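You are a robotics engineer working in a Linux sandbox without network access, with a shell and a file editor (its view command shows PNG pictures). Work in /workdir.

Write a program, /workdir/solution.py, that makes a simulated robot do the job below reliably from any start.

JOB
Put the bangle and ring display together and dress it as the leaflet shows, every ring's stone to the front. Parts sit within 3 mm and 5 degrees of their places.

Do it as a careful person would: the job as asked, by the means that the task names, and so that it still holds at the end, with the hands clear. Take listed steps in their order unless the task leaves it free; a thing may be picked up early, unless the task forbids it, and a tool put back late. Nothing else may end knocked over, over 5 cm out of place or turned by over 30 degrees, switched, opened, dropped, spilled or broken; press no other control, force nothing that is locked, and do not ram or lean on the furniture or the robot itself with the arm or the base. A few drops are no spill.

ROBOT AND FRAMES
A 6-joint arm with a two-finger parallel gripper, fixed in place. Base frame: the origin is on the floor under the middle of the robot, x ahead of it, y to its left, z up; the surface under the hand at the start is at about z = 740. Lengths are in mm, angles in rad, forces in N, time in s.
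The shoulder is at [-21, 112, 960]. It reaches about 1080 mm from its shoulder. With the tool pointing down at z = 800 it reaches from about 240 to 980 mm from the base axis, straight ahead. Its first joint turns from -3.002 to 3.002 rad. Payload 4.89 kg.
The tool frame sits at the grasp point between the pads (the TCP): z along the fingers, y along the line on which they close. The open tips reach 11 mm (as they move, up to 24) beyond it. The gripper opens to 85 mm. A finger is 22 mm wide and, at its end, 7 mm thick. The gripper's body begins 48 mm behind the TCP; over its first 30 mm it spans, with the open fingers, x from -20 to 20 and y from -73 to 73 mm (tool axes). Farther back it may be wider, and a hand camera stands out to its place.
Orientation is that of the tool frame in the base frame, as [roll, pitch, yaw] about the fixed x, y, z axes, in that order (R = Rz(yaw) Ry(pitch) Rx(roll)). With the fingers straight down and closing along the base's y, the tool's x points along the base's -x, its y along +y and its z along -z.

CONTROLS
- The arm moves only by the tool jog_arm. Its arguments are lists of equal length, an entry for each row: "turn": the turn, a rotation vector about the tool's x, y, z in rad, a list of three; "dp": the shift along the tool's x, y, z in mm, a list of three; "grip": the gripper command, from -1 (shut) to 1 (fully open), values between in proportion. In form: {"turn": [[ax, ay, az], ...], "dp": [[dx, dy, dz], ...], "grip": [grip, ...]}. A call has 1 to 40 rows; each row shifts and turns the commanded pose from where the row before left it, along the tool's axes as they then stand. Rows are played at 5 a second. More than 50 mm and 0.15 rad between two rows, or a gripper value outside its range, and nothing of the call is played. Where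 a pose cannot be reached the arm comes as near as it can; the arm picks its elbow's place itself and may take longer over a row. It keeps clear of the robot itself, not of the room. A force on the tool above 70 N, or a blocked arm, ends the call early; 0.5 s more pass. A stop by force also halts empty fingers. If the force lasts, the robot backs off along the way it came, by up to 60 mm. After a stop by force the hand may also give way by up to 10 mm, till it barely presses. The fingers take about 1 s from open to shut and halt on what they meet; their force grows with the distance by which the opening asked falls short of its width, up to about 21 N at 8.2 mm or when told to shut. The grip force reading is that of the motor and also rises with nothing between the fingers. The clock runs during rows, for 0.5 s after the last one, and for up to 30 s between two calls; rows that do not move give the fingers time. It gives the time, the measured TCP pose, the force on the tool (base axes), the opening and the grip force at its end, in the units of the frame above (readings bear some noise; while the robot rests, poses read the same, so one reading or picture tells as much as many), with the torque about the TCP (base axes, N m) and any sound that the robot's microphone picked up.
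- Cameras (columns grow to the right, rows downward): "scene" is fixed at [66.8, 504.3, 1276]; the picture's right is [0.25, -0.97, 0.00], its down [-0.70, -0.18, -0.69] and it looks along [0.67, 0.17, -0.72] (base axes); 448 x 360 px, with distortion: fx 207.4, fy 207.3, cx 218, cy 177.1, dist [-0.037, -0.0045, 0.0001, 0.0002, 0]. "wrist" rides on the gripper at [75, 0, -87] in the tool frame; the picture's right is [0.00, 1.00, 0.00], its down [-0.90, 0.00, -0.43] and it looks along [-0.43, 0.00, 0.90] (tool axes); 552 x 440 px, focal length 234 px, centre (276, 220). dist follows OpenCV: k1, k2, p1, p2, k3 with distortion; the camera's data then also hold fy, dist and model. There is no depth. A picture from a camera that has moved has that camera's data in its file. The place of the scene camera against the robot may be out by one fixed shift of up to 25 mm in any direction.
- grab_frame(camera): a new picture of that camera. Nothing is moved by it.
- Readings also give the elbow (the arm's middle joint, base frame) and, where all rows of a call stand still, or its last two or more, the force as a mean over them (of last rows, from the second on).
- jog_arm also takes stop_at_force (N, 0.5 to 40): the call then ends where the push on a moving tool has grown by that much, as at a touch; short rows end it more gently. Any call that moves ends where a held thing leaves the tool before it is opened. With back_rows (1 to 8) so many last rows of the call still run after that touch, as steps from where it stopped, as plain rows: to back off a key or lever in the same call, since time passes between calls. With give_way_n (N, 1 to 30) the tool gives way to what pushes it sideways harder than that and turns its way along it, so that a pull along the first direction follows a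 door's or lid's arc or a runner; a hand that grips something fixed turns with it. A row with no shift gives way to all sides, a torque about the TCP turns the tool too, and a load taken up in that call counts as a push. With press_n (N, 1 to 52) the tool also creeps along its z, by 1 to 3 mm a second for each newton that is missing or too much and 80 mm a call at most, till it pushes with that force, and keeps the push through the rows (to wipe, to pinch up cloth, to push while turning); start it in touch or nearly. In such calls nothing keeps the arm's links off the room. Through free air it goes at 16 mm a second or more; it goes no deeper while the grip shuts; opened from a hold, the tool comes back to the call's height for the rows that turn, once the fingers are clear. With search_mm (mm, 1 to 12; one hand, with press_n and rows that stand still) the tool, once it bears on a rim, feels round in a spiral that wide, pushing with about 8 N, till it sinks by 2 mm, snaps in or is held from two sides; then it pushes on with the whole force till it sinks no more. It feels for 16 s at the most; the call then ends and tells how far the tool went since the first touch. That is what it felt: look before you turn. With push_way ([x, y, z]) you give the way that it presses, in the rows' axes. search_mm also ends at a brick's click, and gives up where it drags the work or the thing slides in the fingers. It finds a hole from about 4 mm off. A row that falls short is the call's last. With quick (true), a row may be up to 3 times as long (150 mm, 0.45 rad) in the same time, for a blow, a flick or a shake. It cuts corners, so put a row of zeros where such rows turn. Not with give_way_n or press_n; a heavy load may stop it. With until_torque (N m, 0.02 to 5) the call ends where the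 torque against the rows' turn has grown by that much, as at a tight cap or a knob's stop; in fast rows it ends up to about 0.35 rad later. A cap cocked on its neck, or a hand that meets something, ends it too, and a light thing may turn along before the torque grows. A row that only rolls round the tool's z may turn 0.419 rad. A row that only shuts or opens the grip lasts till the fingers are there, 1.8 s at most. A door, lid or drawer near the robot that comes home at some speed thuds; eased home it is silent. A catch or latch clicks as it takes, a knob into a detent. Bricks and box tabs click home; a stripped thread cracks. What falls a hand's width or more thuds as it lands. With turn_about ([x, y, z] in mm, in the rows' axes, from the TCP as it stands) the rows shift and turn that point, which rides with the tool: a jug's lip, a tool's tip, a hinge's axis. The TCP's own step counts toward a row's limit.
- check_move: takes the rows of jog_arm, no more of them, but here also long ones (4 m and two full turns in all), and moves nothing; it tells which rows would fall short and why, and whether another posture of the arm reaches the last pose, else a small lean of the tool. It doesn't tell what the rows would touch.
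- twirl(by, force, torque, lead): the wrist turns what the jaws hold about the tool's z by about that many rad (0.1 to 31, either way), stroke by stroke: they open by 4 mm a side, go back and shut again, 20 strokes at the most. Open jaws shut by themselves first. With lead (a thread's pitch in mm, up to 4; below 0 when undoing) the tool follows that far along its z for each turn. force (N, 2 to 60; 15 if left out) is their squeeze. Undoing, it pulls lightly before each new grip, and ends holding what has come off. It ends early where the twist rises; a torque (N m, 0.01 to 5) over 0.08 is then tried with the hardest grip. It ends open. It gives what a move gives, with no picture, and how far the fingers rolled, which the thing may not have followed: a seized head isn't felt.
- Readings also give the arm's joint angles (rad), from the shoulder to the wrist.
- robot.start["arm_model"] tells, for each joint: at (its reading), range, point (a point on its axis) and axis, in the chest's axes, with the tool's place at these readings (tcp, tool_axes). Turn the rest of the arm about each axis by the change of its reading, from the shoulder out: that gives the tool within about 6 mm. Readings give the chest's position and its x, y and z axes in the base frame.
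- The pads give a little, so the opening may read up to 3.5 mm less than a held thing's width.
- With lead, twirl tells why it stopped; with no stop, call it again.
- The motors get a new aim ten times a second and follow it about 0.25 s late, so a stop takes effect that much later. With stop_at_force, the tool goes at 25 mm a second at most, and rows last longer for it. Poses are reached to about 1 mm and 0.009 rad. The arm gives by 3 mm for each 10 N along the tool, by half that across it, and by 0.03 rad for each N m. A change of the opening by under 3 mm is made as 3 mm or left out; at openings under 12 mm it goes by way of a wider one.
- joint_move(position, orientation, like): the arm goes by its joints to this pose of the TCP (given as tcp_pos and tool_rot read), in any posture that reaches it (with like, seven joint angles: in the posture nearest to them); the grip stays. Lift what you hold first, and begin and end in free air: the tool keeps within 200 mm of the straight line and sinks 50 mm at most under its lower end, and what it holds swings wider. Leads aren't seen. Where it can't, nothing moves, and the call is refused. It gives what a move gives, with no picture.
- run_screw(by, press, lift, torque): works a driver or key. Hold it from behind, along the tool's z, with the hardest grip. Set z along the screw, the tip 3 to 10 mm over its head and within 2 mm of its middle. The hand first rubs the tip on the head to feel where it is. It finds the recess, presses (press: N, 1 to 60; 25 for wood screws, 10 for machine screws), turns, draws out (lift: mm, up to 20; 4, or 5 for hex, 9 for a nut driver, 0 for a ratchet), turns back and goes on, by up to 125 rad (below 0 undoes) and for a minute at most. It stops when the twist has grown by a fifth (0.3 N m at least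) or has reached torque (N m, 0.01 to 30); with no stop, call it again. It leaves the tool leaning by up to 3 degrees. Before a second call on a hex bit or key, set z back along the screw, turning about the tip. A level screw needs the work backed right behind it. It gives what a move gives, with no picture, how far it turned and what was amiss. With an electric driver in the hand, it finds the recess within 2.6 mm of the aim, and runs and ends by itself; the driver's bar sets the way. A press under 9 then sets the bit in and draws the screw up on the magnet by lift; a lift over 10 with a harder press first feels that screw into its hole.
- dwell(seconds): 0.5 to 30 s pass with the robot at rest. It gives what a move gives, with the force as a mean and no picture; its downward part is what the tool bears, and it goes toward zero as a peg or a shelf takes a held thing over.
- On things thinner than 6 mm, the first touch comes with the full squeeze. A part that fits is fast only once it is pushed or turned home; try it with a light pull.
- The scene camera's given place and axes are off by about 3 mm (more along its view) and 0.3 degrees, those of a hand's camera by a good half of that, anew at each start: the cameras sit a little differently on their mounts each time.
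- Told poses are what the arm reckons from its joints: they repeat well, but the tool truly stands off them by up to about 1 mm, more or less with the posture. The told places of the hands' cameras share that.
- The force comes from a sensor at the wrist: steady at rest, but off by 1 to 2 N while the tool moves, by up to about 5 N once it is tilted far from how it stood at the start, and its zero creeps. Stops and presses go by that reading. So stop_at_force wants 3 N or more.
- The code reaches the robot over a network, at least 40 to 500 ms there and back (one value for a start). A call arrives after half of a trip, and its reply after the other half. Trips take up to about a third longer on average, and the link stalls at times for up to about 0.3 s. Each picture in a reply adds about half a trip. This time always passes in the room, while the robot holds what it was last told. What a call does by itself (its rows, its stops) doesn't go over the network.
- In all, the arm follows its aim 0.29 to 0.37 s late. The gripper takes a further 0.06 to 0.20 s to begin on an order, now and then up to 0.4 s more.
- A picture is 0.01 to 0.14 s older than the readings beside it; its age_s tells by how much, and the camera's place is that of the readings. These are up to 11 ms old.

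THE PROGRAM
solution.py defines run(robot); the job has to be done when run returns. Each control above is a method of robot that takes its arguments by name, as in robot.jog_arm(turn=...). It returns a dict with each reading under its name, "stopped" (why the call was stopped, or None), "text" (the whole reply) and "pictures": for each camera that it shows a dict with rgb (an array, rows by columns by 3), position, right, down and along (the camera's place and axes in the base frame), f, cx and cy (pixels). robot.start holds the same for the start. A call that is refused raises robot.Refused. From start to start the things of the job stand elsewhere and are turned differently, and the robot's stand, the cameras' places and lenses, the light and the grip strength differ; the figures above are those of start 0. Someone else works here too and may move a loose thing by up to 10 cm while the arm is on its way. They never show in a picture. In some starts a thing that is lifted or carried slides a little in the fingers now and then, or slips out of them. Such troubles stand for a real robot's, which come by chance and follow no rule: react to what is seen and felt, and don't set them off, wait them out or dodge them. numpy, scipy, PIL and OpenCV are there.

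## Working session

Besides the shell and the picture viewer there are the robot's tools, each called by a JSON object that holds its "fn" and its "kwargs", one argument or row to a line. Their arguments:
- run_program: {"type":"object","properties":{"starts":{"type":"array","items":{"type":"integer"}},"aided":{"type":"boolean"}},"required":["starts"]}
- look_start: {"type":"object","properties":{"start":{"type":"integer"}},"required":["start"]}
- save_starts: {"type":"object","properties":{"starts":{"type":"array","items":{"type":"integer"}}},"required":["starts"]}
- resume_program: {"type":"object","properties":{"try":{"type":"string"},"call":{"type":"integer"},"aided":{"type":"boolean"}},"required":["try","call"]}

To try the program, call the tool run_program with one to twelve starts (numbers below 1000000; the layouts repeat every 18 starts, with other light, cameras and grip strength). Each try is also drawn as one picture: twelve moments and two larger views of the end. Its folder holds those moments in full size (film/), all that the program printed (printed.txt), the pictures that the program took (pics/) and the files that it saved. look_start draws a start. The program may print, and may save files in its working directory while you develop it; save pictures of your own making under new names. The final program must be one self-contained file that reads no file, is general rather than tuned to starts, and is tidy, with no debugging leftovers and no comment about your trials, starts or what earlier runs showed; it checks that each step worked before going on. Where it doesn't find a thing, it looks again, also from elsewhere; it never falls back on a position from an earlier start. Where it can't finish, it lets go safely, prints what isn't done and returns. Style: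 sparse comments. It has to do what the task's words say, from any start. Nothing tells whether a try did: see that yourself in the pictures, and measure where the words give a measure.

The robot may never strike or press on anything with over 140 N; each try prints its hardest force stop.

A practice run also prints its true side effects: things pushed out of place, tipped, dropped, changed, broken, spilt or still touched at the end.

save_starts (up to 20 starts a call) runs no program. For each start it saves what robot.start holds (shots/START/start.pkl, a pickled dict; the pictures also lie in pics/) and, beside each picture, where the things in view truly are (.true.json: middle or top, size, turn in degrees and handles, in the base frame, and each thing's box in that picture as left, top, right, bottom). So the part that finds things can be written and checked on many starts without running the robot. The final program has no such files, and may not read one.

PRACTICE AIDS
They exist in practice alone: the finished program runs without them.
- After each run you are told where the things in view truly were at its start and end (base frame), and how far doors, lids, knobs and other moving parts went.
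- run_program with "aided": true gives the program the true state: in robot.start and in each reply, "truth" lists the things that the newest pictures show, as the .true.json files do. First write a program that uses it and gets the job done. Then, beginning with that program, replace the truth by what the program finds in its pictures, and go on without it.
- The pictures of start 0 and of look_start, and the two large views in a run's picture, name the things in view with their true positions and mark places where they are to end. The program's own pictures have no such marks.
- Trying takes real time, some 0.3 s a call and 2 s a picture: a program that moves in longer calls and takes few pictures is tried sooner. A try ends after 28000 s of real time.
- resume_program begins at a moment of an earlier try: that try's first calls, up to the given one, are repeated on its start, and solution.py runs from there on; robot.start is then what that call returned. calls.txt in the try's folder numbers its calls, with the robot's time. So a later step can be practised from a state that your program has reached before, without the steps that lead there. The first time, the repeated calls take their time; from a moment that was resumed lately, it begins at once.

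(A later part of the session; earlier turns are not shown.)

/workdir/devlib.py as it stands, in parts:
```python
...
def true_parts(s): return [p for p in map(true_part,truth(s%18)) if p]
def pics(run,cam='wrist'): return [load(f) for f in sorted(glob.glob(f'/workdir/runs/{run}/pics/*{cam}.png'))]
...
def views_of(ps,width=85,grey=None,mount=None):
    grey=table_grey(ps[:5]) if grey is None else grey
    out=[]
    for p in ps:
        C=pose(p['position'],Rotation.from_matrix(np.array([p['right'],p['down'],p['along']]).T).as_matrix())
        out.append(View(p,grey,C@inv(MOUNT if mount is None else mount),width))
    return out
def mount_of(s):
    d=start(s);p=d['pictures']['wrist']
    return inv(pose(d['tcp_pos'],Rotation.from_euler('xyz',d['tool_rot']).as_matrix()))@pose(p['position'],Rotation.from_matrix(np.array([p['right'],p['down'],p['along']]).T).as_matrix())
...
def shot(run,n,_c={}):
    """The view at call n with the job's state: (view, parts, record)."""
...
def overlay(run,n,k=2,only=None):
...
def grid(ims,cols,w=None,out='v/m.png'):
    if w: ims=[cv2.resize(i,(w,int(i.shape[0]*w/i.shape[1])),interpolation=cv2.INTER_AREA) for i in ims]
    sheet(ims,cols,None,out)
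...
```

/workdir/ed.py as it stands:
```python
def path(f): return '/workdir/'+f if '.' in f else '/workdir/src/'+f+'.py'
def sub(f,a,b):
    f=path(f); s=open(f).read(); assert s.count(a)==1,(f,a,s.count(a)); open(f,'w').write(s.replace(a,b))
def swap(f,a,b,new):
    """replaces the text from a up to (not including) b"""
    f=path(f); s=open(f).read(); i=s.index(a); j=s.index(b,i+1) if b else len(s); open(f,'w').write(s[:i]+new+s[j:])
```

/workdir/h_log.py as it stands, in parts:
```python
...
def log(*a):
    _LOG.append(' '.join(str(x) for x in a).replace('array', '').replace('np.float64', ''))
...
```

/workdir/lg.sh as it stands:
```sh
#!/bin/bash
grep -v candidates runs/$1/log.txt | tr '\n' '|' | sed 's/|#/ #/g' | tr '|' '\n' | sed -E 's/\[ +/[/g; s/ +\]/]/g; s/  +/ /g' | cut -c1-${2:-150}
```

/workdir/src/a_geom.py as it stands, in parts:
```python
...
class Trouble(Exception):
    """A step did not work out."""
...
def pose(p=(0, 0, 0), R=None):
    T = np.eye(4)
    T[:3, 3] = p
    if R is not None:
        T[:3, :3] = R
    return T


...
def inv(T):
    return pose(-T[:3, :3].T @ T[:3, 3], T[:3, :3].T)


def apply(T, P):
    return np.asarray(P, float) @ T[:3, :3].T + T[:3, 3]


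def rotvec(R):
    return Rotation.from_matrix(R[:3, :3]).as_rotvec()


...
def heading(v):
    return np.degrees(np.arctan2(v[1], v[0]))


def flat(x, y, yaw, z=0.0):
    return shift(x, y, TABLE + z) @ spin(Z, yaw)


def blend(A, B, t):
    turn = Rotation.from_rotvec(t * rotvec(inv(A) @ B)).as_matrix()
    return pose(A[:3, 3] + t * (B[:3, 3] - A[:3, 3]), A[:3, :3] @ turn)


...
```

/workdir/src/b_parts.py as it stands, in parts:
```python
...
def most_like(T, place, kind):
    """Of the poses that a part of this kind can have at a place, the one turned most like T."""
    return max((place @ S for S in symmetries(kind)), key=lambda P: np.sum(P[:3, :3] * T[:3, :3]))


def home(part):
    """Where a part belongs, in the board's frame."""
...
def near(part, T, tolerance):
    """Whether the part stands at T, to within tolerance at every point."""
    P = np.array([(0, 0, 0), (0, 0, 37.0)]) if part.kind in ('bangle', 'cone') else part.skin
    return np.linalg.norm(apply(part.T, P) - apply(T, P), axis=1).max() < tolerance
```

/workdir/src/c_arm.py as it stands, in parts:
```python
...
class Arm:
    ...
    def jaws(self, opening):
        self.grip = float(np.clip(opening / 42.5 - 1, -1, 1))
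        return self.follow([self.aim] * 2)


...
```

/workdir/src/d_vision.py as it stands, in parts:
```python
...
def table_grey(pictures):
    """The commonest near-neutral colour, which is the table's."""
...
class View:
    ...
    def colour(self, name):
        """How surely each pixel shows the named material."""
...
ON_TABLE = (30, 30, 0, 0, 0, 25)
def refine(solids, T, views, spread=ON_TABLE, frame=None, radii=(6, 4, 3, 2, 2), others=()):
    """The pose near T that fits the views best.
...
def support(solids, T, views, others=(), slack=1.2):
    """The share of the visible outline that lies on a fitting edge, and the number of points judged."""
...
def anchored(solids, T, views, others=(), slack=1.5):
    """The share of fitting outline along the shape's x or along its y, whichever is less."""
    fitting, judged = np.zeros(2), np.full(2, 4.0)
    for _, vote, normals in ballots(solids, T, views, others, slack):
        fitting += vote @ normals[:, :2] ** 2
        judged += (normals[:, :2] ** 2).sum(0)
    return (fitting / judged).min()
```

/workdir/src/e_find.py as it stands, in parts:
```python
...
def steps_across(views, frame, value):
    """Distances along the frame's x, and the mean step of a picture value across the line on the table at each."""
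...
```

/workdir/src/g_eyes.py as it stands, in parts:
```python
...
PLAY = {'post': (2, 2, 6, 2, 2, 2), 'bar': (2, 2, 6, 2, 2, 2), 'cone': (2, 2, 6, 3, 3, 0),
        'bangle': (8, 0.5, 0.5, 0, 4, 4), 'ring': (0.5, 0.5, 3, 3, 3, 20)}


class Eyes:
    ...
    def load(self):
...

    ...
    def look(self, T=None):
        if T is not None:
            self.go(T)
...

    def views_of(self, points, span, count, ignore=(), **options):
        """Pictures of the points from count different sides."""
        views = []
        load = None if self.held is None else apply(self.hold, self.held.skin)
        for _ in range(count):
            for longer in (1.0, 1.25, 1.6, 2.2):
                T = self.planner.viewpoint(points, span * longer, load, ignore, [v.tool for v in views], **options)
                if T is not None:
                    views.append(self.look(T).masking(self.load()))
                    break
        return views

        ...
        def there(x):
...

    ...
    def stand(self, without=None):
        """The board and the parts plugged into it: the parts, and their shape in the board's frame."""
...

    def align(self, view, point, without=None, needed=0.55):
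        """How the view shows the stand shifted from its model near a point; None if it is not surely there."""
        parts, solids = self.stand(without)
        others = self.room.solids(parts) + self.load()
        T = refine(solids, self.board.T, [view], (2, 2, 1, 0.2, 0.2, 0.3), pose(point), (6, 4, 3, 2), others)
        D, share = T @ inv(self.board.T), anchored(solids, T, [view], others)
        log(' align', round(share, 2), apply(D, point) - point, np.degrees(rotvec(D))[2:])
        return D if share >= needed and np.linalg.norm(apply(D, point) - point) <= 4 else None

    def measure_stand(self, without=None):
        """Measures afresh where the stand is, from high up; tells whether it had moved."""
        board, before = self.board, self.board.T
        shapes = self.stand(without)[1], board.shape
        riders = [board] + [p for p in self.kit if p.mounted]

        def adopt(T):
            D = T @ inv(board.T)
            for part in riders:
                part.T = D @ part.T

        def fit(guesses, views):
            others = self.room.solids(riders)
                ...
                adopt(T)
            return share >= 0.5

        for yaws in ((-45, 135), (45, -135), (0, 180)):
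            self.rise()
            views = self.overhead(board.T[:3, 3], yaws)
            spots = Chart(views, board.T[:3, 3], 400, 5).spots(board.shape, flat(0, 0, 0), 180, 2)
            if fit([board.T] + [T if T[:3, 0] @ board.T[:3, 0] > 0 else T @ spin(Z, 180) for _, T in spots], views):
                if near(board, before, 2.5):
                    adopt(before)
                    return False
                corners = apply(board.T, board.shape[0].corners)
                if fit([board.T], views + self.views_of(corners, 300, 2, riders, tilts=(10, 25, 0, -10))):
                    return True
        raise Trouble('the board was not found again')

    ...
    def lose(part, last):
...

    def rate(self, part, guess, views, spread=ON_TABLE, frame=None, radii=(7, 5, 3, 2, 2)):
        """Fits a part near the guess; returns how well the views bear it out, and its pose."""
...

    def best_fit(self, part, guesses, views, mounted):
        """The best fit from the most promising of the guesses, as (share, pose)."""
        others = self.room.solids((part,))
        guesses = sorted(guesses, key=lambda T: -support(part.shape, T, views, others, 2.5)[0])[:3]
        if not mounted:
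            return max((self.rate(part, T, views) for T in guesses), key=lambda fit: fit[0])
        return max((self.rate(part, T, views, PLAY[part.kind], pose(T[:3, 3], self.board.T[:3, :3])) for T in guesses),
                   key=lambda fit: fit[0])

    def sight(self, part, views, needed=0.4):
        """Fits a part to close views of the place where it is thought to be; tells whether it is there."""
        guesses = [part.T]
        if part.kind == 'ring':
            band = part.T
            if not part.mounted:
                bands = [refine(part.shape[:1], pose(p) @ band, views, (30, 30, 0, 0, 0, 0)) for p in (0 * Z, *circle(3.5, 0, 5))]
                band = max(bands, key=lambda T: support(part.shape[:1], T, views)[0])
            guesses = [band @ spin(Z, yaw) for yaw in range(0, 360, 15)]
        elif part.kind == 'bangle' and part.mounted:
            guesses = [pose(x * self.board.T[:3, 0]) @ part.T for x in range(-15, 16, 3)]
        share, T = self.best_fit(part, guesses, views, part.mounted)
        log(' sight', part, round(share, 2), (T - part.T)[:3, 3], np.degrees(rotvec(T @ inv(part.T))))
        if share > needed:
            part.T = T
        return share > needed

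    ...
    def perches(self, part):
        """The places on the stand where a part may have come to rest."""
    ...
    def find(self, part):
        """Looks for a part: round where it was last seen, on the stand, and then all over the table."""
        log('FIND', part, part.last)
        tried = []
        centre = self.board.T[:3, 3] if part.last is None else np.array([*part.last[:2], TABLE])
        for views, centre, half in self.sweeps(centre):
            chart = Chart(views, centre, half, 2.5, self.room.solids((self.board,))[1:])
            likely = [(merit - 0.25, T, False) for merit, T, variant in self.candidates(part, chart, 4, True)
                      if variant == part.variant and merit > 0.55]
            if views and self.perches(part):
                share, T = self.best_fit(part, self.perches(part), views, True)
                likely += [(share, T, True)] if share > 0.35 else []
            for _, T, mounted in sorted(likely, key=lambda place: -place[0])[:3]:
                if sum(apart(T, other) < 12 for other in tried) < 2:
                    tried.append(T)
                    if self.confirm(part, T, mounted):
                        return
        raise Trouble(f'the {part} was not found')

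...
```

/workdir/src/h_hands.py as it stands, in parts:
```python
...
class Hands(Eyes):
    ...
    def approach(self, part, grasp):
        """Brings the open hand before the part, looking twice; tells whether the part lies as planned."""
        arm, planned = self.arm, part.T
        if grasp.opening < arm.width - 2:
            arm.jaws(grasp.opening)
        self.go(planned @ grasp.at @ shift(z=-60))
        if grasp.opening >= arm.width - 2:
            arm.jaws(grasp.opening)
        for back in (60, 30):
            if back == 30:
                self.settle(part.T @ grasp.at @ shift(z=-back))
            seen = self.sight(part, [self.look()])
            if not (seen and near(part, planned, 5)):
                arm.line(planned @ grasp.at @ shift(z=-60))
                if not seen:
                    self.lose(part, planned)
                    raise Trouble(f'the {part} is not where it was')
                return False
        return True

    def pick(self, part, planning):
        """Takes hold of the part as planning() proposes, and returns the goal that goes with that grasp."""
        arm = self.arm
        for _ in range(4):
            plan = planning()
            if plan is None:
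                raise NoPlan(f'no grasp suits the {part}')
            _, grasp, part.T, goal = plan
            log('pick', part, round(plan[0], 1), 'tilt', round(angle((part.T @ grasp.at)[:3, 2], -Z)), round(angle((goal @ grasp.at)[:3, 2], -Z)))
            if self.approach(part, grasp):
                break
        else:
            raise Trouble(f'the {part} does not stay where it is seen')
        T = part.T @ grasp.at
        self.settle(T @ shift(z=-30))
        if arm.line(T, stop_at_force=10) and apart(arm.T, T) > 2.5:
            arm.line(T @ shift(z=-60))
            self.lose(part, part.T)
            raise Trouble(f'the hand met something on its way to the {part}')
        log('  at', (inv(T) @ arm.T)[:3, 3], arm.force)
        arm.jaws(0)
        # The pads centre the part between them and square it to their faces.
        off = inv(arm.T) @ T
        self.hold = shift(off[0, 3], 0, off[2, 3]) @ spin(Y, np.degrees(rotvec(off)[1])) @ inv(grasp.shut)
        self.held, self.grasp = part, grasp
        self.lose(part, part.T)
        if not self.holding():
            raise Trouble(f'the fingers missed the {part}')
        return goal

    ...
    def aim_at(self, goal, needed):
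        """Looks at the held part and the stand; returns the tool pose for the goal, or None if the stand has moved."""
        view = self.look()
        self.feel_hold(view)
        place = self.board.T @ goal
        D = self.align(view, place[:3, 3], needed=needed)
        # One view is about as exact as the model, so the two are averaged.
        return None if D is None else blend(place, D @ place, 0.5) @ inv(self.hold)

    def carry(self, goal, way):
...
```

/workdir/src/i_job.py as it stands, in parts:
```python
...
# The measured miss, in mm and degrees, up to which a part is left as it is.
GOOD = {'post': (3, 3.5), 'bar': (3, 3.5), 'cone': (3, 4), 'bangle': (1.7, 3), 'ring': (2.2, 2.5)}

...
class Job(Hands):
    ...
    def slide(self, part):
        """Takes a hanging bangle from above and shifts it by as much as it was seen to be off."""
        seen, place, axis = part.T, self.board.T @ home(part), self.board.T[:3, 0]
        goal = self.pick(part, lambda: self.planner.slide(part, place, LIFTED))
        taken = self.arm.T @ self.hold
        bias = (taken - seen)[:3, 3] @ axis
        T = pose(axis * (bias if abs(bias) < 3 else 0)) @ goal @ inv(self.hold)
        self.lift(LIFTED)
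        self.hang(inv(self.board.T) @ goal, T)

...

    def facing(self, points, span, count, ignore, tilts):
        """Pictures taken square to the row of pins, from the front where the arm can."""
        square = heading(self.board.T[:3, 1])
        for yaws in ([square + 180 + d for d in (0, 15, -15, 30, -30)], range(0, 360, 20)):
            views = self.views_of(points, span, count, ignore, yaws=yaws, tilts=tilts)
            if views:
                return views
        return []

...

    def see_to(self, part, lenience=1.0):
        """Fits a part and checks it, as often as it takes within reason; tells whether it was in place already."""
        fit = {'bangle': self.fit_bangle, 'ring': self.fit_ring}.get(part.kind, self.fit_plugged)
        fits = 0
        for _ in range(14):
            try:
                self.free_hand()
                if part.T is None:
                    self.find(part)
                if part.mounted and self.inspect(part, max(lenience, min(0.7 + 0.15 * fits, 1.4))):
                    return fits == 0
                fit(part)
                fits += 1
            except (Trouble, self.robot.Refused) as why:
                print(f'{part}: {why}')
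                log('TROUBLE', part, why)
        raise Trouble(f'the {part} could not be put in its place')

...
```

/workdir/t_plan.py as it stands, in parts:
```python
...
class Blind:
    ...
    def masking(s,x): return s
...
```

```bash
cd /workdir && cp -r src src_old5 && cat t_wall.py t_cone.py t_plan.py mkresume.py && ls runs | tr '\n' ' ' && nproc
```

```text
from devlib import *
import devlib,sys
W=pickle.load(open('walls.pkl','rb')) if os.path.exists('walls.pkl') else {}
LEAF=pickle.load(open('leaf.pkl','rb'))
for run in sys.argv[1:]:
    n=int(run.split('start')[1]); ps=pics(run)[1:]; grey=table_grey(ps[:4]); parts=true_parts(n); b=parts[0]; out=[]
    devlib.log=lambda *a: out.append('%d:%d/%.2f'%a[1:])
    for k in (4,14):
        V=views_of(ps[:k],85,grey,mount_of(n%18)); leaf=Part('leaflet',None,find_leaflet(V[:4])); solids=[s for p in parts+[leaf] if p.T is not None for s in p.solids()]
        if k==4 or 'shots.pkl' in os.listdir('runs/'+run): w=find_walls(V,solids,b.T[:3,3],np.array([60,0,900.]))
    W[n%18]=w; LEAF[n%18]=leaf.T; print(run,out)
pickle.dump(W,open('walls.pkl','wb')); pickle.dump(LEAF,open('leaf.pkl','wb'))
from devlib import *
import sys
np.set_printoptions(suppress=True,precision=2,linewidth=220)
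def filled(part,T,views):
    return sum(((v.colour('cream')-0.35)*v.open*v.cover(part.solids(T)[1:])).sum() for v in views)
bad=0
for run in sys.argv[1:]:
    S=shots(run)[:14]; V=[shot(run,n)[0] for n in S]; n=int(run.split('start')[1]); parts=true_parts(n); out=[]
    for p in parts:
        if p.kind!='cone': continue
        oth=[s for q in parts if q is not p for s in q.solids()]
        near=nearest_views(V,p.T[:3,3],5); f=[];sh=[];fa=[]
        for var in CONE_HEIGHTS:
            q=Part('cone',var); T=refine(q.shape,shift(1,1)@p.T,near,radii=(4,3,2,2),others=oth); s,c=support(q.shape,T,near,oth); sh.append(s*c/(c+8)); f.append(filled(q,T,near)); fa.append(filled(q,T,nearest_views(V,p.T[:3,3],14)))
        k=list(CONE_HEIGHTS).index(p.variant); mg=lambda a:(a[k]-max(x for i,x in enumerate(a) if i!=k))/max(a)
        out.append('%s %+.2f %+.2f %+.2f'%(p.variant[0],mg(sh),mg(f),mg(fa)))
    print(run[4:],' | '.join(out))
"""Dry run of the planning on true layouts with an ideal robot."""
from devlib import *
import sys,devlib
np.set_printoptions(suppress=True,linewidth=200,precision=1)
VERB='-v' in sys.argv
MER=[]
def _log(*a):
    if a[0]=='pick': MER.append('%s:%d'%(a[1].kind[:2],a[2]))
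    if a[0] in('TROUBLE',) and len(MER)<30 or VERB and a[0]=='pick': print(*a)
devlib.log=_log
class Ideal:
    Refused=ValueError
    def __init__(s,n):
        s.start=start(n); s.L=Linkage(s.start); s.T=pose(s.start['tcp_pos'],Rotation.from_euler('xyz',s.start['tool_rot']).as_matrix()); s.t=0; s.w=85.; s.job=None
    def jog_arm(s,turn,dp,grip,**o):
        for a,d in zip(turn,dp):
            assert np.linalg.norm(a)<=0.15 and np.linalg.norm(d)<=50,(a,d)
            s.T=s.T@pose(d,Rotation.from_rotvec(a).as_matrix()); s.t+=max(.2,np.linalg.norm(d)/25 if 'stop_at_force' in o else 0)
            if s.L.inverse(s.T,-0.01) is None: print('UNREACHABLE',s.T[:3,3])
        s.t+=.9
        if 'stop_at_force' in o and s.job.held is not None and o['stop_at_force'] in(6,15,25) and sys._getframe(3).f_code.co_name=='push':
            s.T=shift(z=sys._getframe(3).f_locals['T'][2,3]-s.T[2,3])@s.T
        q=np.zeros(7); q[s.L.joints]=s.L.inverse(s.T,-1)
        w=(grip[-1]+1)*42.5
        if w<1: w=sys._getframe(3).f_locals.get('grasp',s.job.grasp).span if sys._getframe(3).f_code.co_name=='pick' else s.job.grasp.span
        return {'tcp_pos':s.T[:3,3],'tool_rot':Rotation.from_matrix(s.T[:3,:3]).as_euler('xyz'),'joint angles':q,'width':w,'force':[0,0,0],'stopped':None,'text':''}
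    def check_move(s,**k): s.job.notes.append('chk'); return {'text':''}
class Blind:
    def __init__(s,T): s.tool=T
    def masking(s,x): return s
_det=Route.detour
def _d(s):
    t=time.time(); p=_det(s); MER.append('[det %s %.1fs]'%(p and len(p),time.time()-t)); return p
Route.detour=_d
class Dry(Job):
    def look(s,T=None):
        if T is not None: s.go(T)
        s.robot.t+=.4; return Blind(s.arm.T)
    def feel_hold(s,v,fresh=0): pass
    def rate(s,p,T,*a): return 0,T
    def sight(s,*a): return True
    def align(s,*a,**k): return np.eye(4)
    def miss(s,part,views,needed):
        if not views: print('NO VIEW',part); return None
        ray=unit(part.T[:3,3]-apply(views[0].tool,s.arm.mount[:3,3])); r=s.board.T[:3,:3].T@ray
        s.notes.append('%d/%d'%(angle(ray,-Z),(heading(r)+90)%360-180)); return np.array([apart(part.T,s.board.T@home(part))*(part.kind=='bangle'),0])
    def set_down(s,g): s.notes.append('RELOC '+str(s.held)); Job.set_down(s,g)
    def survey(s):
        ps=true_parts(s.n); s.board.T=ps[0].T if ps[0].kind=='board' else None
        for q in s.kit:
            c=[p for p in ps if (p.kind,p.variant)==(q.kind,q.variant)]
            if c: q.T=c[0].T; ps.remove(c[0])
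        s.leaflet.T=LEAF.get(s.n); s.room.walls=WALLS.get(s.n,[])
        s.room.mark_ground()
        miss=[q for q in s.kit if q.T is None]
        class C:
            xy=np.stack(np.meshgrid(s.board.T[0,3]+np.arange(-620,621,5),s.board.T[1,3]+np.arange(-620,621,5)),-1)
            def cells(c,P): return (P[:,:2]-c.xy[0,0])/5
        s.chart=C(); s.bare=np.full(C.xy.shape[:2],99,np.float32)
        for q in miss:
            q.T=None; sp=s.free_spots(q); q.T=sp[len(sp)//2]
LEAF=pickle.load(open('leaf.pkl','rb')); WALLS=pickle.load(open('walls.pkl','rb'))
if __name__=='__main__':
    for n in [int(a) for a in sys.argv[1:] if a!='-v']:
        t0=time.time(); R=Ideal(n); J=R.job=Dry(R); J.n=n; J.notes=[]
        try: J.build(); res='ok'
        except Trouble as e: res='FAIL '+str(e)
        print(n,res,'robot %.0f cpu %.0f'%(R.t,time.time()-t0),[x for x in J.notes if 'RELOC' in x],J.notes.count('chk'),' '.join(m for m in MER if '[' in m or int(m[3:])<11),flush=True); MER.clear()
"""mkresume.py RUN N 'body': solution.py that resumes at picture call N."""
import sys,pickle,base64,glob,numpy as np
from util import start
run,n,body=sys.argv[1],int(sys.argv[2]),sys.argv[3]
S=pickle.load(open(f'runs/{run}/shots.pkl','rb')); r=dict(S[n]); r.pop('truth'); r['n']=n
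s=int(run.split('start')[1]); r['model']=start(s%18)['arm_model']
def plain(o):
    if isinstance(o,np.ndarray): return o.tolist()
    if isinstance(o,dict): return {k:plain(v) for k,v in o.items()}
    if isinstance(o,(list,tuple)): return [plain(v) for v in o]
    return o.item() if isinstance(o,np.generic) else o
src=''.join(open(f).read() for f in sorted(glob.glob('src/*.py'))+['h_log.py'])
src+=f'''
_R={plain(r)!r}
def run(robot):
    A=lambda v:None if v is None else np.array(v)
    robot.start.setdefault('arm_model',_R['model'])
    def body(J):
        J.robot.n=_R['n']
        for p,(T,m) in zip(J.room.parts,_R['parts']): p.T,p.mounted=A(T),m
        J.fix,J.grey,J.hold=A(_R['fix']),A(_R['grey']),A(_R['hold'])
        J.room.mark_ground()
        if _R.get('ground'): J.room.ground=np.float32(_R['ground'])
        if _R.get('grasp'):
            J.grasp=Grasp(np.eye(4),0,10,0); J.grasp.__dict__.update({{k:A(v) if isinstance(v,list) else v for k,v in _R['grasp'].items()}})
        if _R['held'] is not None: J.held=J.room.parts[_R['held']]; J.held.T=None; J.arm.grip=-1.0
        J.arm.grip=_R.get('grip',J.arm.grip)
        J.done=[J.kit[i] for i in _R.get('done',[])]
        J.chart=Chart([],J.board.T[:3,3],620,5); J.bare=np.full(J.chart.xy.shape[:2],99,np.float32)
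        {body}
    harness(robot,Logged,body)
'''
open('solution.py','w').write(src)
002_start1 003_start0 004_start0 005_start2 006_start0 007_start0 007_start10 007_start12 007_start13 007_start17 007_start4 007_start5 007_start7 008_start0 009_start1 010_start1 011_start1 011_start2 012_start3 012_start5 013_start0 013_start13 014_start0 015_start0 016_start0 016_start4 016_start7 017_start4 018_start0 018_start7 019_start1 019_start4 019_start5 020_start1 020_start11 020_start14 020_start6 020_start8 020_start9 2
```

```bash
cd /workdir && cat > e1.py <<'EOF'
from ed import *
sub('i_job',"abs(bias) < 3","abs(bias) < 8")
# stand tracking
swap('g_eyes',"    def align(self","    def align(self".replace('align','measure_stand'),'''    def move_stand(self, T):
        """Moves the model of the board, and of all that it bears, to the pose T."""
        D = T @ inv(self.board.T)
        for part in [self.board] + [p for p in self.kit if p.mounted]:
            part.T = D @ part.T

    def track(self, D):
        """Lets the model follow, part of the way, a shift of the stand that one view has shown."""
        T = blend(self.board.T, D @ self.board.T, 0.35)
        self.move_stand(flat(*T[:2, 3], heading(T[:3, 0])))

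    def align(self, view, point, without=None, needed=0.55):
        """How the view shows the stand shifted from its model near a point; None if it is not surely there."""
        parts, solids = self.stand(without)
        others = self.room.solids(parts) + self.load()
        T = refine(solids, self.board.T, [view], (2, 2, 1, 0.2, 0.2, 0.3), pose(point), (6, 4, 3, 2), others)
        D, share = T @ inv(self.board.T), anchored(solids, T, [view], others)
        log(' align', round(share, 2), apply(D, point) - point, np.degrees(rotvec(D))[2:])
        return D if share >= needed and np.linalg.norm(apply(D, point) - point) <= 4 else None

''')
sub('g_eyes','''        def adopt(T):
            D = T @ inv(board.T)
            for part in riders:
                part.T = D @ part.T

''','')
sub('g_eyes',"                adopt(T)\n","                self.move_stand(T)\n")
sub('g_eyes',"adopt(before)","self.move_stand(blend(before, board.T, 0.35))")
sub('h_hands','''        # One view is about as exact as the model, so the two are averaged.
        return None if D is None else blend(place, D @ place, 0.5) @ inv(self.hold)
''','''        if D is None:
            return None
        if self.held.kind != 'bangle':
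            self.track(D)
        # One view is about as exact as the model, so the two are averaged.
        return blend(place, D @ place, 0.5) @ inv(self.hold)
''')
EOF
PYTHONPATH=. python e1.py && ./lg.sh 020_start11 130 | grep -E "align|stand|pick|MISS|TRUE|FINAL" | cut -c1-110 | head -90
```

```text
pick post 23.8 tilt 45 45 #49
 align 0.5 [-0.41 1.57 -0.63] [0.12]
 align 0.92 [1.87 0.99 -1.09] [0.06]
 MISS post [0.09 0.22 0.98] 0.8 1.1
 TRUE post [1.24 0.68 0.] -179.2 0
pick bar 21.2 tilt 18 18 #72
pick bar 22.2 tilt 15 15 #89
 align 0.81 [-0.84 2.13 0.31] [-0.15]
 align 0.82 [2.76 -0.4 -1.32] [0.03]
 MISS bar [-0.04 0.01 1.01] 0.7 0.5
 TRUE bar [1.24 0.68 0.] -0.2 0
pick gilt bangle 23.9 tilt 45 47 #110
 align 0.75 [0.41 -0.69 -0.3] [0.03]
 align 0.46 [2.02 -0.08 -1.53] [0.09]
 MISS gilt bangle [-59.53 -0.15 -0.09] 59.5 2.0
 TRUE gilt bangle [-57.56 -0.32 -4.5] 79.8 93
pick gilt bangle 11.7 tilt 15 15 #130
 align 0.95 [2.15 -0.87 0.48] [0.06]
 MISS gilt bangle [4.93 -0.27 0.07] 4.9 0.7
 TRUE gilt bangle [4.91 0.8 -0.5] 89.8 90
pick gilt bangle 11.8 tilt 0 0 #148
 align 0.92 [2.4 -1.03 0.55] [0.1]
 MISS gilt bangle [0.87 -0.01 0.08] 0.9 0.0
 TRUE gilt bangle [1.33 0.35 -0.5] 89.8 90
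pick red bangle 17.2 tilt 45 52 #166
 align 0.7 [0.58 -1.85 -0.73] [-0.19]
 align 0.89 [1.24 -1.46 0.78] [0.]
 MISS red bangle [54.17 0.09 0.1] 54.2 0.6
 TRUE red bangle [55.81 1.98 0.5] 90.8 90
pick red bangle 11.8 tilt 15 15 #186
 align 0.93 [1.82 -1.37 1.11] [0.04]
 MISS red bangle [-0.01 0.03 0.05] 0.1 0.3
 TRUE red bangle [0.49 1.76 0.5] 90.8 90
pick green bangle 23.9 tilt 45 47 #204
 align 0.69 [0.42 -0.44 -0.33] [0.09]
 align 0.65 [4.79 -2.03 -0.65] [0.17]
 TRUE green bangle [-5.99 0.48 -3.5] 63.8 92 #224 #226
 stand [0.57 0.57 0.56 0.46 0.46 0.46] [1.2 -1.83] [0.52] #228 #230
 stand [0.53 0.51] [0.4 -1.42] [0.1] #232 #235
 align 0.66 [2.07 0.51 -0.72] [-0.42]
 align 0.79 [2.1 2.76 -1.47] [0.17]
 MISS green bangle [-3.97 0.51 -0.32] 4.0 2.4
 TRUE green bangle [-2.13 0.14 -3.5] 63.2 92
pick green bangle 11.7 tilt 15 15 #238
 align 0.6 [2.12 2.11 -0.58] [-0.21]
 MISS green bangle [2.34 0.61 0.02] 2.4 1.4
 TRUE green bangle [4.27 0.31 -3.5] 49.2 92
pick green bangle 11.8 tilt 15 15 #256
 align 0.68 [2.23 2.13 -0.64] [-0.22]
 MISS green bangle [1.59 0.5 0.03] 1.7 1.4
 TRUE green bangle [2.86 0.43 -3.5] 3.2 92
pick blue bangle 19.3 tilt 50 48 #274
 align 0.65 [-0.62 3.03 -0.75] [-0.74]
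 align 0.91 [0.21 2.99 0.69] [-0.58]
 MISS blue bangle [10.22 -0.13 0.11] 10.2 0.3
 TRUE blue bangle [15.27 -0.54 0.5] -89.8 90
pick blue bangle 11.8 tilt 15 15 #294
 align 0.89 [0.05 2.85 0.45] [-0.57]
 MISS blue bangle [-0.28 -0.15 0.1] 0.3 1.1
 TRUE blue bangle [4.64 -0.36 0.5] -88.8 90
pick short cone 23.6 tilt 28 28 #313
 align 0.8 [-1.78 0.85 -0.06] [-0.6]
 align 0.56 [-0.32 2.82 -2.24] [-0.46]
 MISS short cone [0.04 -0.54 1.54] 0.6 0.5
 TRUE short cone [3.97 0.25 0.] -44.8 0
pick medium cone 22.9 tilt 28 28 #335
 align 0.94 [-2.42 1.3 -0.09] [-0.6]
 align 0.72 [0.19 2.59 -2.09] [-0.54]
 MISS medium cone [0.09 -0.71 1.58] 0.6 0.5
 TRUE medium cone [3.28 -0.13 0.] -79.8 0
pick tall cone 23.1 tilt 28 28 #357
 align 0.91 [-2.17 1.16 -0.13] [-0.68]
 align 0.88 [0.89 1.29 -1.46] [-0.65]
 MISS tall cone [-0.24 -0.5 1.2] 0.4 0.4
 TRUE tall cone [3.36 0.14 0.] 39.2 0
pick medium cone 23.2 tilt 28 28 #380
 align 0.76 [-1.34 1.09 -0.23] [-0.72]
 align 0.93 [0.97 1.36 -0.99] [-0.6]
 MISS medium cone [-0.41 -0.74 0.4] 0.6 0.3
 TRUE medium cone [3.32 -0.99 0.] 143.2 0
pick short cone 22.8 tilt 28 28 #402
 align 0.92 [-0.1 1.23 -0.15] [-0.75]
 align 0.88 [0.62 1.57 -1.31] [-0.52]
 MISS short cone [-0.33 -0.54 1.04] 0.4 0.8
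 TRUE short cone [3.4 -0.72 0.] -11.8 0
pick orange ring 17.6 tilt 22 22 #445
 align 0.66 [-2.56 1.14 -1.2] [-0.77]
 align 0.81 [-0.02 1.92 -1.65] [-0.69]
 MISS orange ring [1.28 -0.44 0.54] 1.1 5.9
 TRUE orange ring [3.61 -0.08 0.] -0.8 2
```

```bash
cd /workdir && cat > e2.py <<'EOF'
from ed import *
sub('g_eyes',"near(board, before, 2.5)","near(board, before, 5)")
sub('g_eyes',"np.linalg.norm(apply(D, point) - point) <= 4","np.linalg.norm(apply(D, point) - point) <= 5")
sub('g_eyes','''    def views_of(self, points, span, count, ignore=(), **options):
        """Pictures of the points from count different sides."""
''','''    def views_of(self, points, span, count, ignore=(), unlike=(), **options):
        """Pictures of the points from count different sides, and unlike the given ones."""
''')
sub('g_eyes',"[v.tool for v in views], **options)","[v.tool for v in (*unlike, *views)], **options)")
sub('g_eyes','''    def best_fit(self, part, guesses, views, mounted):
        """The best fit from the most promising of the guesses, as (share, pose)."""
        others = self.room.solids((part,))
        guesses = sorted(guesses, key=lambda T: -support(part.shape, T, views, others, 2.5)[0])[:3]
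        if not mounted:
            return max((self.rate(part, T, views) for T in guesses), key=lambda fit: fit[0])
        return max((self.rate(part, T, views, PLAY[part.kind], pose(T[:3, 3], self.board.T[:3, :3])) for T in guesses),
                   key=lambda fit: fit[0])

    def sight(self, part, views, needed=0.4):
''','''    def best_fit(self, part, guesses, views, play):
        """The best fit from the most promising of the guesses, as (share, pose)."""
        others = self.room.solids((part,))
        guesses = sorted(guesses, key=lambda T: -support(part.shape, T, views, others, 2.5)[0])[:3]
        return max((self.rate(part, T, views, play, pose(T[:3, 3], self.board.T[:3, :3])) for T in guesses),
                   key=lambda fit: fit[0])

    def sight(self, part, views, needed=0.4, plays=PLAY):
''')
sub('g_eyes',"self.best_fit(part, guesses, views, part.mounted)","self.best_fit(part, guesses, views, plays[part.kind] if part.mounted else ON_TABLE)")
sub('g_eyes',"self.best_fit(part, self.perches(part), views, True)","self.best_fit(part, self.perches(part), views, PLAY[part.kind])")
sub('g_eyes','''        'bangle': (8, 0.5, 0.5, 0, 4, 4), 'ring': (0.5, 0.5, 3, 3, 3, 20)}
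''','''        'bangle': (8, 0.5, 0.5, 0, 4, 4), 'ring': (0.5, 0.5, 3, 3, 3, 20)}
PLAY_FROM_ABOVE = dict(PLAY, ring=(2, 2, 0.2, 0.5, 0.5, 20))
''')
sub('h_hands',"self.sight(part, [self.look()])","self.sight(part, [self.look()], plays=PLAY_FROM_ABOVE)")
sub('i_job',"'ring': (2.2, 2.5)","'ring': (2.2, 3.5)")
swap('i_job',"    def facing(","    def see_to(",'''    def facing(self, part, unlike):
        """A close picture of a part on the stand, taken from the front where the arm can."""
        points, square = apply(part.T, part.skin), heading(self.board.T[:3, 1])
        span = 135 + 0.5 * np.linalg.norm(np.ptp(points, axis=0))
        tilts = (10, 0, 25, -10, 40) if part.kind == 'bangle' else (-20, -30, 55, -10, 45, 0, 10)
        for yaws in ([square + 180 + d for d in (0, 15, -15, 30, -30)], range(0, 360, 20)):
            views = self.views_of(points, span, 1, (part,), unlike, yaws=yaws, tilts=tilts)
            if views:
                return views
        return []

    def inspect(self, part, lenience):
        """Tells whether a part that sits on the stand is in its place; a near miss gets a second look."""
        limit = lenience * np.array(GOOD[part.kind])
        for doubt in (False, True):
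            if doubt:
                self.measure_stand(part)
            views = []
            for _ in range(2):
                views += self.facing(part, views)
                miss = self.miss(part, views, 0.25 if doubt else 0.45)
                if miss is not None and not 1 < max(miss / limit) < 3:
                    break
            if miss is not None:
                place = most_like(part.T, self.board.T @ home(part), part.kind)
                good = bool(np.all(miss <= limit))
                if good and part.kind != 'bangle':
                    part.T = place
                elif part.kind == 'ring' and miss[0] < 4:
                    part.T = pose(place[:3, 3], part.T[:3, :3])
                return good
        self.lose(part, part.T)
        raise Trouble(f'the {part} is not seen on the stand')

''')
sub('h_hands','''        arm.jaws(0)
        # The pads centre''','''        arm.jaws(0)
        if arm.width > grasp.span + 1:
            arm.jaws(0)
        log('  shut', arm.width, arm.reply['grip_force'], arm.force)
        # The pads centre''')
EOF
PYTHONPATH=. python e2.py && ./lg.sh 020_start9 200 | grep -n -B6 -A8 "missed" | cut -c1-200; grep -n "" runs/020_start9/calls.txt | sed -n 1,3p
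```

```text
46- MISS bar [0.62 0.05 1.09] 1.1 1.0
47- TRUE bar [-0.47 0.91 0.] 179.9 0
48-pick gilt bangle 23.5 tilt 45 45 #94
49- sight gilt bangle 0.66 [0.99 2.64 0.] [0. 0. -0.] #96
50- sight gilt bangle 0.52 [0.04 0.2 0.] [0. 0. 0.]
51- at [-0.23 -0.48 -0.4] [0. 0.4 1.2]
52:TROUBLE gilt bangle the fingers missed the gilt bangle #103
53- released 0.0 0.03
54-FIND gilt bangle [592.82 300.37 747.5] #105 #107 #109
55- sight gilt bangle 0.62 [-0.27 -1.06 0.] [0. 0. 0.]
56-pick gilt bangle 23.4 tilt 45 45 #112
57- sight gilt bangle 0.51 [-1.95 0.36 0.] [0. 0. -0.] #114
58- sight gilt bangle 0.51 [0.03 0.06 0.] [0. 0. -0.]
59- at [-0.05 0.09 0.22] [0.7 0.2 0.6] #119
60- hold gilt bangle w 75.2 0 [0.58 0.56 0.56] [-0.59 -0.3 -0.49] [-0. -0. -0.]
1:1 1.6 s jog_arm
2:2 2.5 s check_move
3:3 6.2 s jog_arm
```

```bash
cd /workdir && sed -n 92,112p runs/020_start9/calls.txt; ls runs/020_start9; grep -n "REPLY" runs/020_start9/log.txt | head; cat > t_tmp.py <<'EOF'
from devlib import *
grid([overlay('020_start9',n,2) for n in (94,96,103,109)],2,700)
for n in (94,96,103,109):
    r=shot('020_start9',n)[2]
    print(n,[(t['centre'],t['tilt']) for t in r['truth'] if 'gilt' in t['name']], r['tool'][:3,3], r['width'])
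EOF
python t_tmp.py
```

```text
92 251.5 s jog_arm
93 253.0 s jog_arm
94 253.4 s grab_frame
95 256.6 s jog_arm
96 257.1 s grab_frame
97 259.1 s jog_arm
98 261.5 s jog_arm
99 264.7 s jog_arm
100 266.1 s jog_arm
101 269.0 s jog_arm
102 272.2 s jog_arm
103 272.6 s grab_frame
104 275.5 s jog_arm
105 275.9 s grab_frame
106 282.6 s jog_arm
107 283.1 s grab_frame
108 289.9 s jog_arm
109 290.3 s grab_frame
110 295.9 s jog_arm
111 297.4 s jog_arm
112 297.9 s grab_frame
calls.txt
film
film.png
log.txt
pics
printed.txt
shots.pkl
solution.py
94 [([592.0, 300.0, 747.0], 0)] [592.1 252.3 802.1] 85.2
96 [([592.0, 300.0, 747.0], 0)] [592.5 276.5 781.3] 85.2
103 [([595.0, 358.0, 747.0], 0)] [593.2 255.2 802.6] 85.2
109 [([595.0, 358.0, 747.0], 0)] [594.  344.  856.7] 85.2
```

View /workdir/v/m.png

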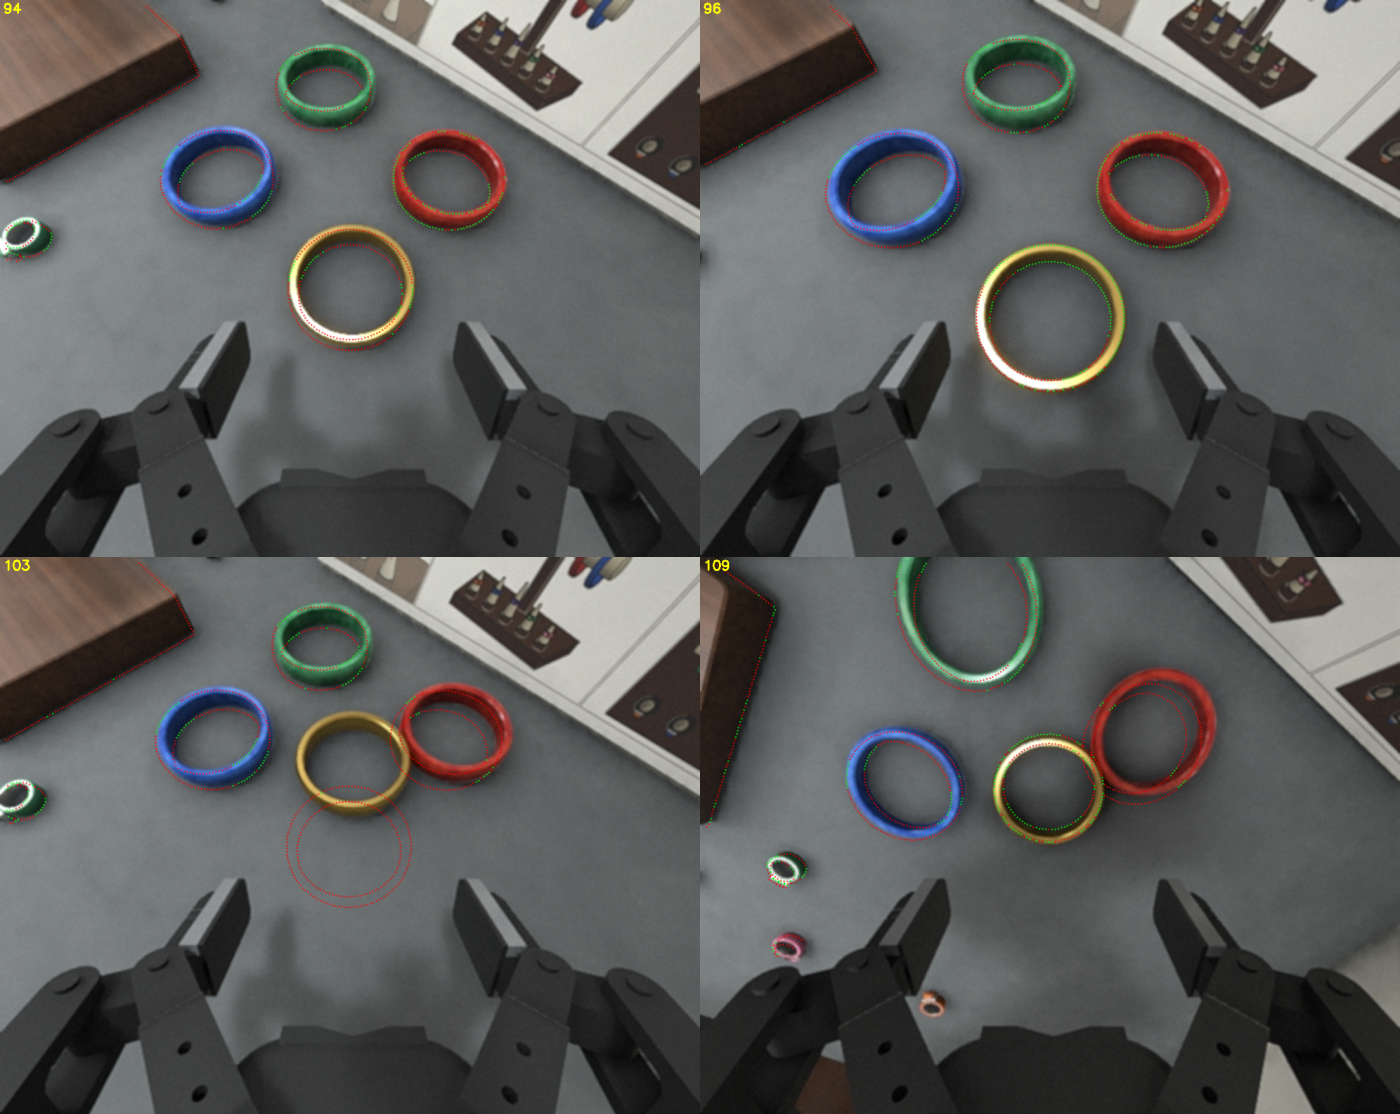

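```bash
cd /workdir && cat > t_edge.py <<'EOF'
from devlib import *
import devlib,sys
devlib.log=lambda *a:None
robot=np.array([60,0,900.])
for run in sys.argv[1:]:
    n=int(run.split('start')[1]); ps=pics(run)[1:]; grey=table_grey(ps[:4]); parts=true_parts(n); b=parts[0]; centre=b.T[:3,3]
    V=views_of(ps[:4],85,grey,mount_of(n%18)); things=[s for p in parts for s in p.solids()]
    views=[v.masking(things) for v in V]; front=heading(robot-centre)
    for yaws, value in ((np.arange(-70, 71, 4), lambda v: -v.colour('bare')), (np.arange(-4, 4.1, 0.5), lambda v: v.strength)):
        front = max(front + yaws, key=lambda yaw: steps_across(views, flat(*centre[:2], yaw), value)[1].max())
    F=flat(*centre[:2],front); r,s=steps_across(views,F,lambda v:v.strength)
    corners = np.vstack([apply(T, q.corners) for q, T in things])
    o=np.argsort(-s); second=[i for i in o if abs(r[i]-r[o[0]])>40][0]
    print(run,'front %.0f (board %.0f) edge %d step %.2f next %d %.2f; parts to %d; robot at %d'%(front%360,(heading(b.T[:3,0])-90)%360,r[o[0]],s[o[0]],r[second],s[second],apply(inv(F),corners)[:,0].max(),apply(inv(F),robot)[0]))
EOF
python t_edge.py 018_start0 020_start1 011_start2 012_start3 019_start4 019_start5 020_start6 018_start7 020_start8 020_start9 007_start10 020_start11 007_start12 013_start13 020_start14 007_start17
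```

```text
Traceback (most recent call last):
  File "/workdir/t_edge.py", line 6, in <module>
    n=int(run.split('start')[1]); ps=pics(run)[1:]; grey=table_grey(ps[:4]); parts=true_parts(n); b=parts[0]; centre=b.T[:3,3]
                                                         ~~~~~~~~~~^^^^^^^^
  File "/workdir/src/d_vision.py", line 30, in table_grey
    rgb = np.vstack([cv2.blur(p['rgb'], (5, 5))[::4, ::4].reshape(-1, 3) for p in pictures]) + 4.0
          ~~~~~~~~~^^^^^^^^^^^^^^^^^^^^^^^^^^^^^^^^^^^^^^^^^^^^^^^^^^^^^^^^^^^^^^^^^^^^^^^^^
ValueError: need at least one array to concatenate
```

```bash
cd /workdir && for d in runs/*; do echo -n "$(basename $d):$(ls $d/pics 2>/dev/null | wc -l) "; done; df -h /workdir | tail -1; du -sh runs
```

```text
002_start1:4 003_start0:10 004_start0:46 005_start2:18 006_start0:10 007_start0:20 007_start10:20 007_start12:20 007_start13:20 007_start17:20 007_start4:20 007_start5:20 007_start7:20 008_start0:32 009_start1:90 010_start1:116 011_start1:100 011_start2:234 012_start3:142 012_start5:154 013_start0:358 013_start13:436 014_start0:2 015_start0:4 016_start0:374 016_start4:246 016_start7:344 017_start4:12 018_start0:4 018_start7:4 019_start1:74 019_start4:380 019_start5:326 020_start1:408 020_start11:468 020_start14:394 020_start6:500 020_start8:380 020_start9:310 /dev/vda        252G  2.6G   79G   4% /
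1.1G	runs
```

```bash
cd /workdir && python t_edge.py 016_start0 020_start1 011_start2 012_start3 019_start4 019_start5 020_start6 016_start7 020_start8 020_start9 007_start10 020_start11 007_start12 013_start13 020_start14 007_start17
```

```text
016_start0 front 225 (board 132) edge 260 step 0.22 next 715 0.04; parts to 154; robot at 514
020_start1 front 225 (board 225) edge 335 step 0.23 next 815 0.04; parts to 204; robot at 585
011_start2 front 225 (board 218) edge 325 step 0.24 next 760 0.04; parts to 183; robot at 530
012_start3 front 224 (board 225) edge 360 step 0.23 next 795 0.03; parts to 205; robot at 566
019_start4 front 135 (board 138) edge 370 step 0.22 next 890 0.03; parts to 235; robot at 721
019_start5 front 225 (board 326) edge 250 step 0.21 next 650 0.03; parts to 162; robot at 457
020_start6 front 225 (board 226) edge 360 step 0.23 next 860 0.04; parts to 192; robot at 613
016_start7 front 226 (board 313) edge 200 step 0.18 next 660 0.04; parts to 154; robot at 455
020_start8 front 225 (board 314) edge 400 step 0.22 next 930 0.02; parts to 204; robot at 707
020_start9 front 225 (board 223) edge 350 step 0.23 next 755 0.03; parts to 191; robot at 554
007_start10 front 225 (board 145) edge 230 step 0.21 next 620 0.03; parts to 162; robot at 436
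020_start11 front 225 (board 50) edge 270 step 0.21 next 765 0.04; parts to 113; robot at 572
007_start12 front 225 (board 46) edge 350 step 0.23 next 425 0.01; parts to 199; robot at 751
013_start13 front 225 (board 137) edge 255 step 0.20 next 820 0.03; parts to 152; robot at 605
020_start14 front 225 (board 154) edge 235 step 0.20 next 840 0.05; parts to 168; robot at 589
007_start17 front 179 (board 180) edge 370 step 0.23 next 920 0.03; parts to 254; robot at 603
```

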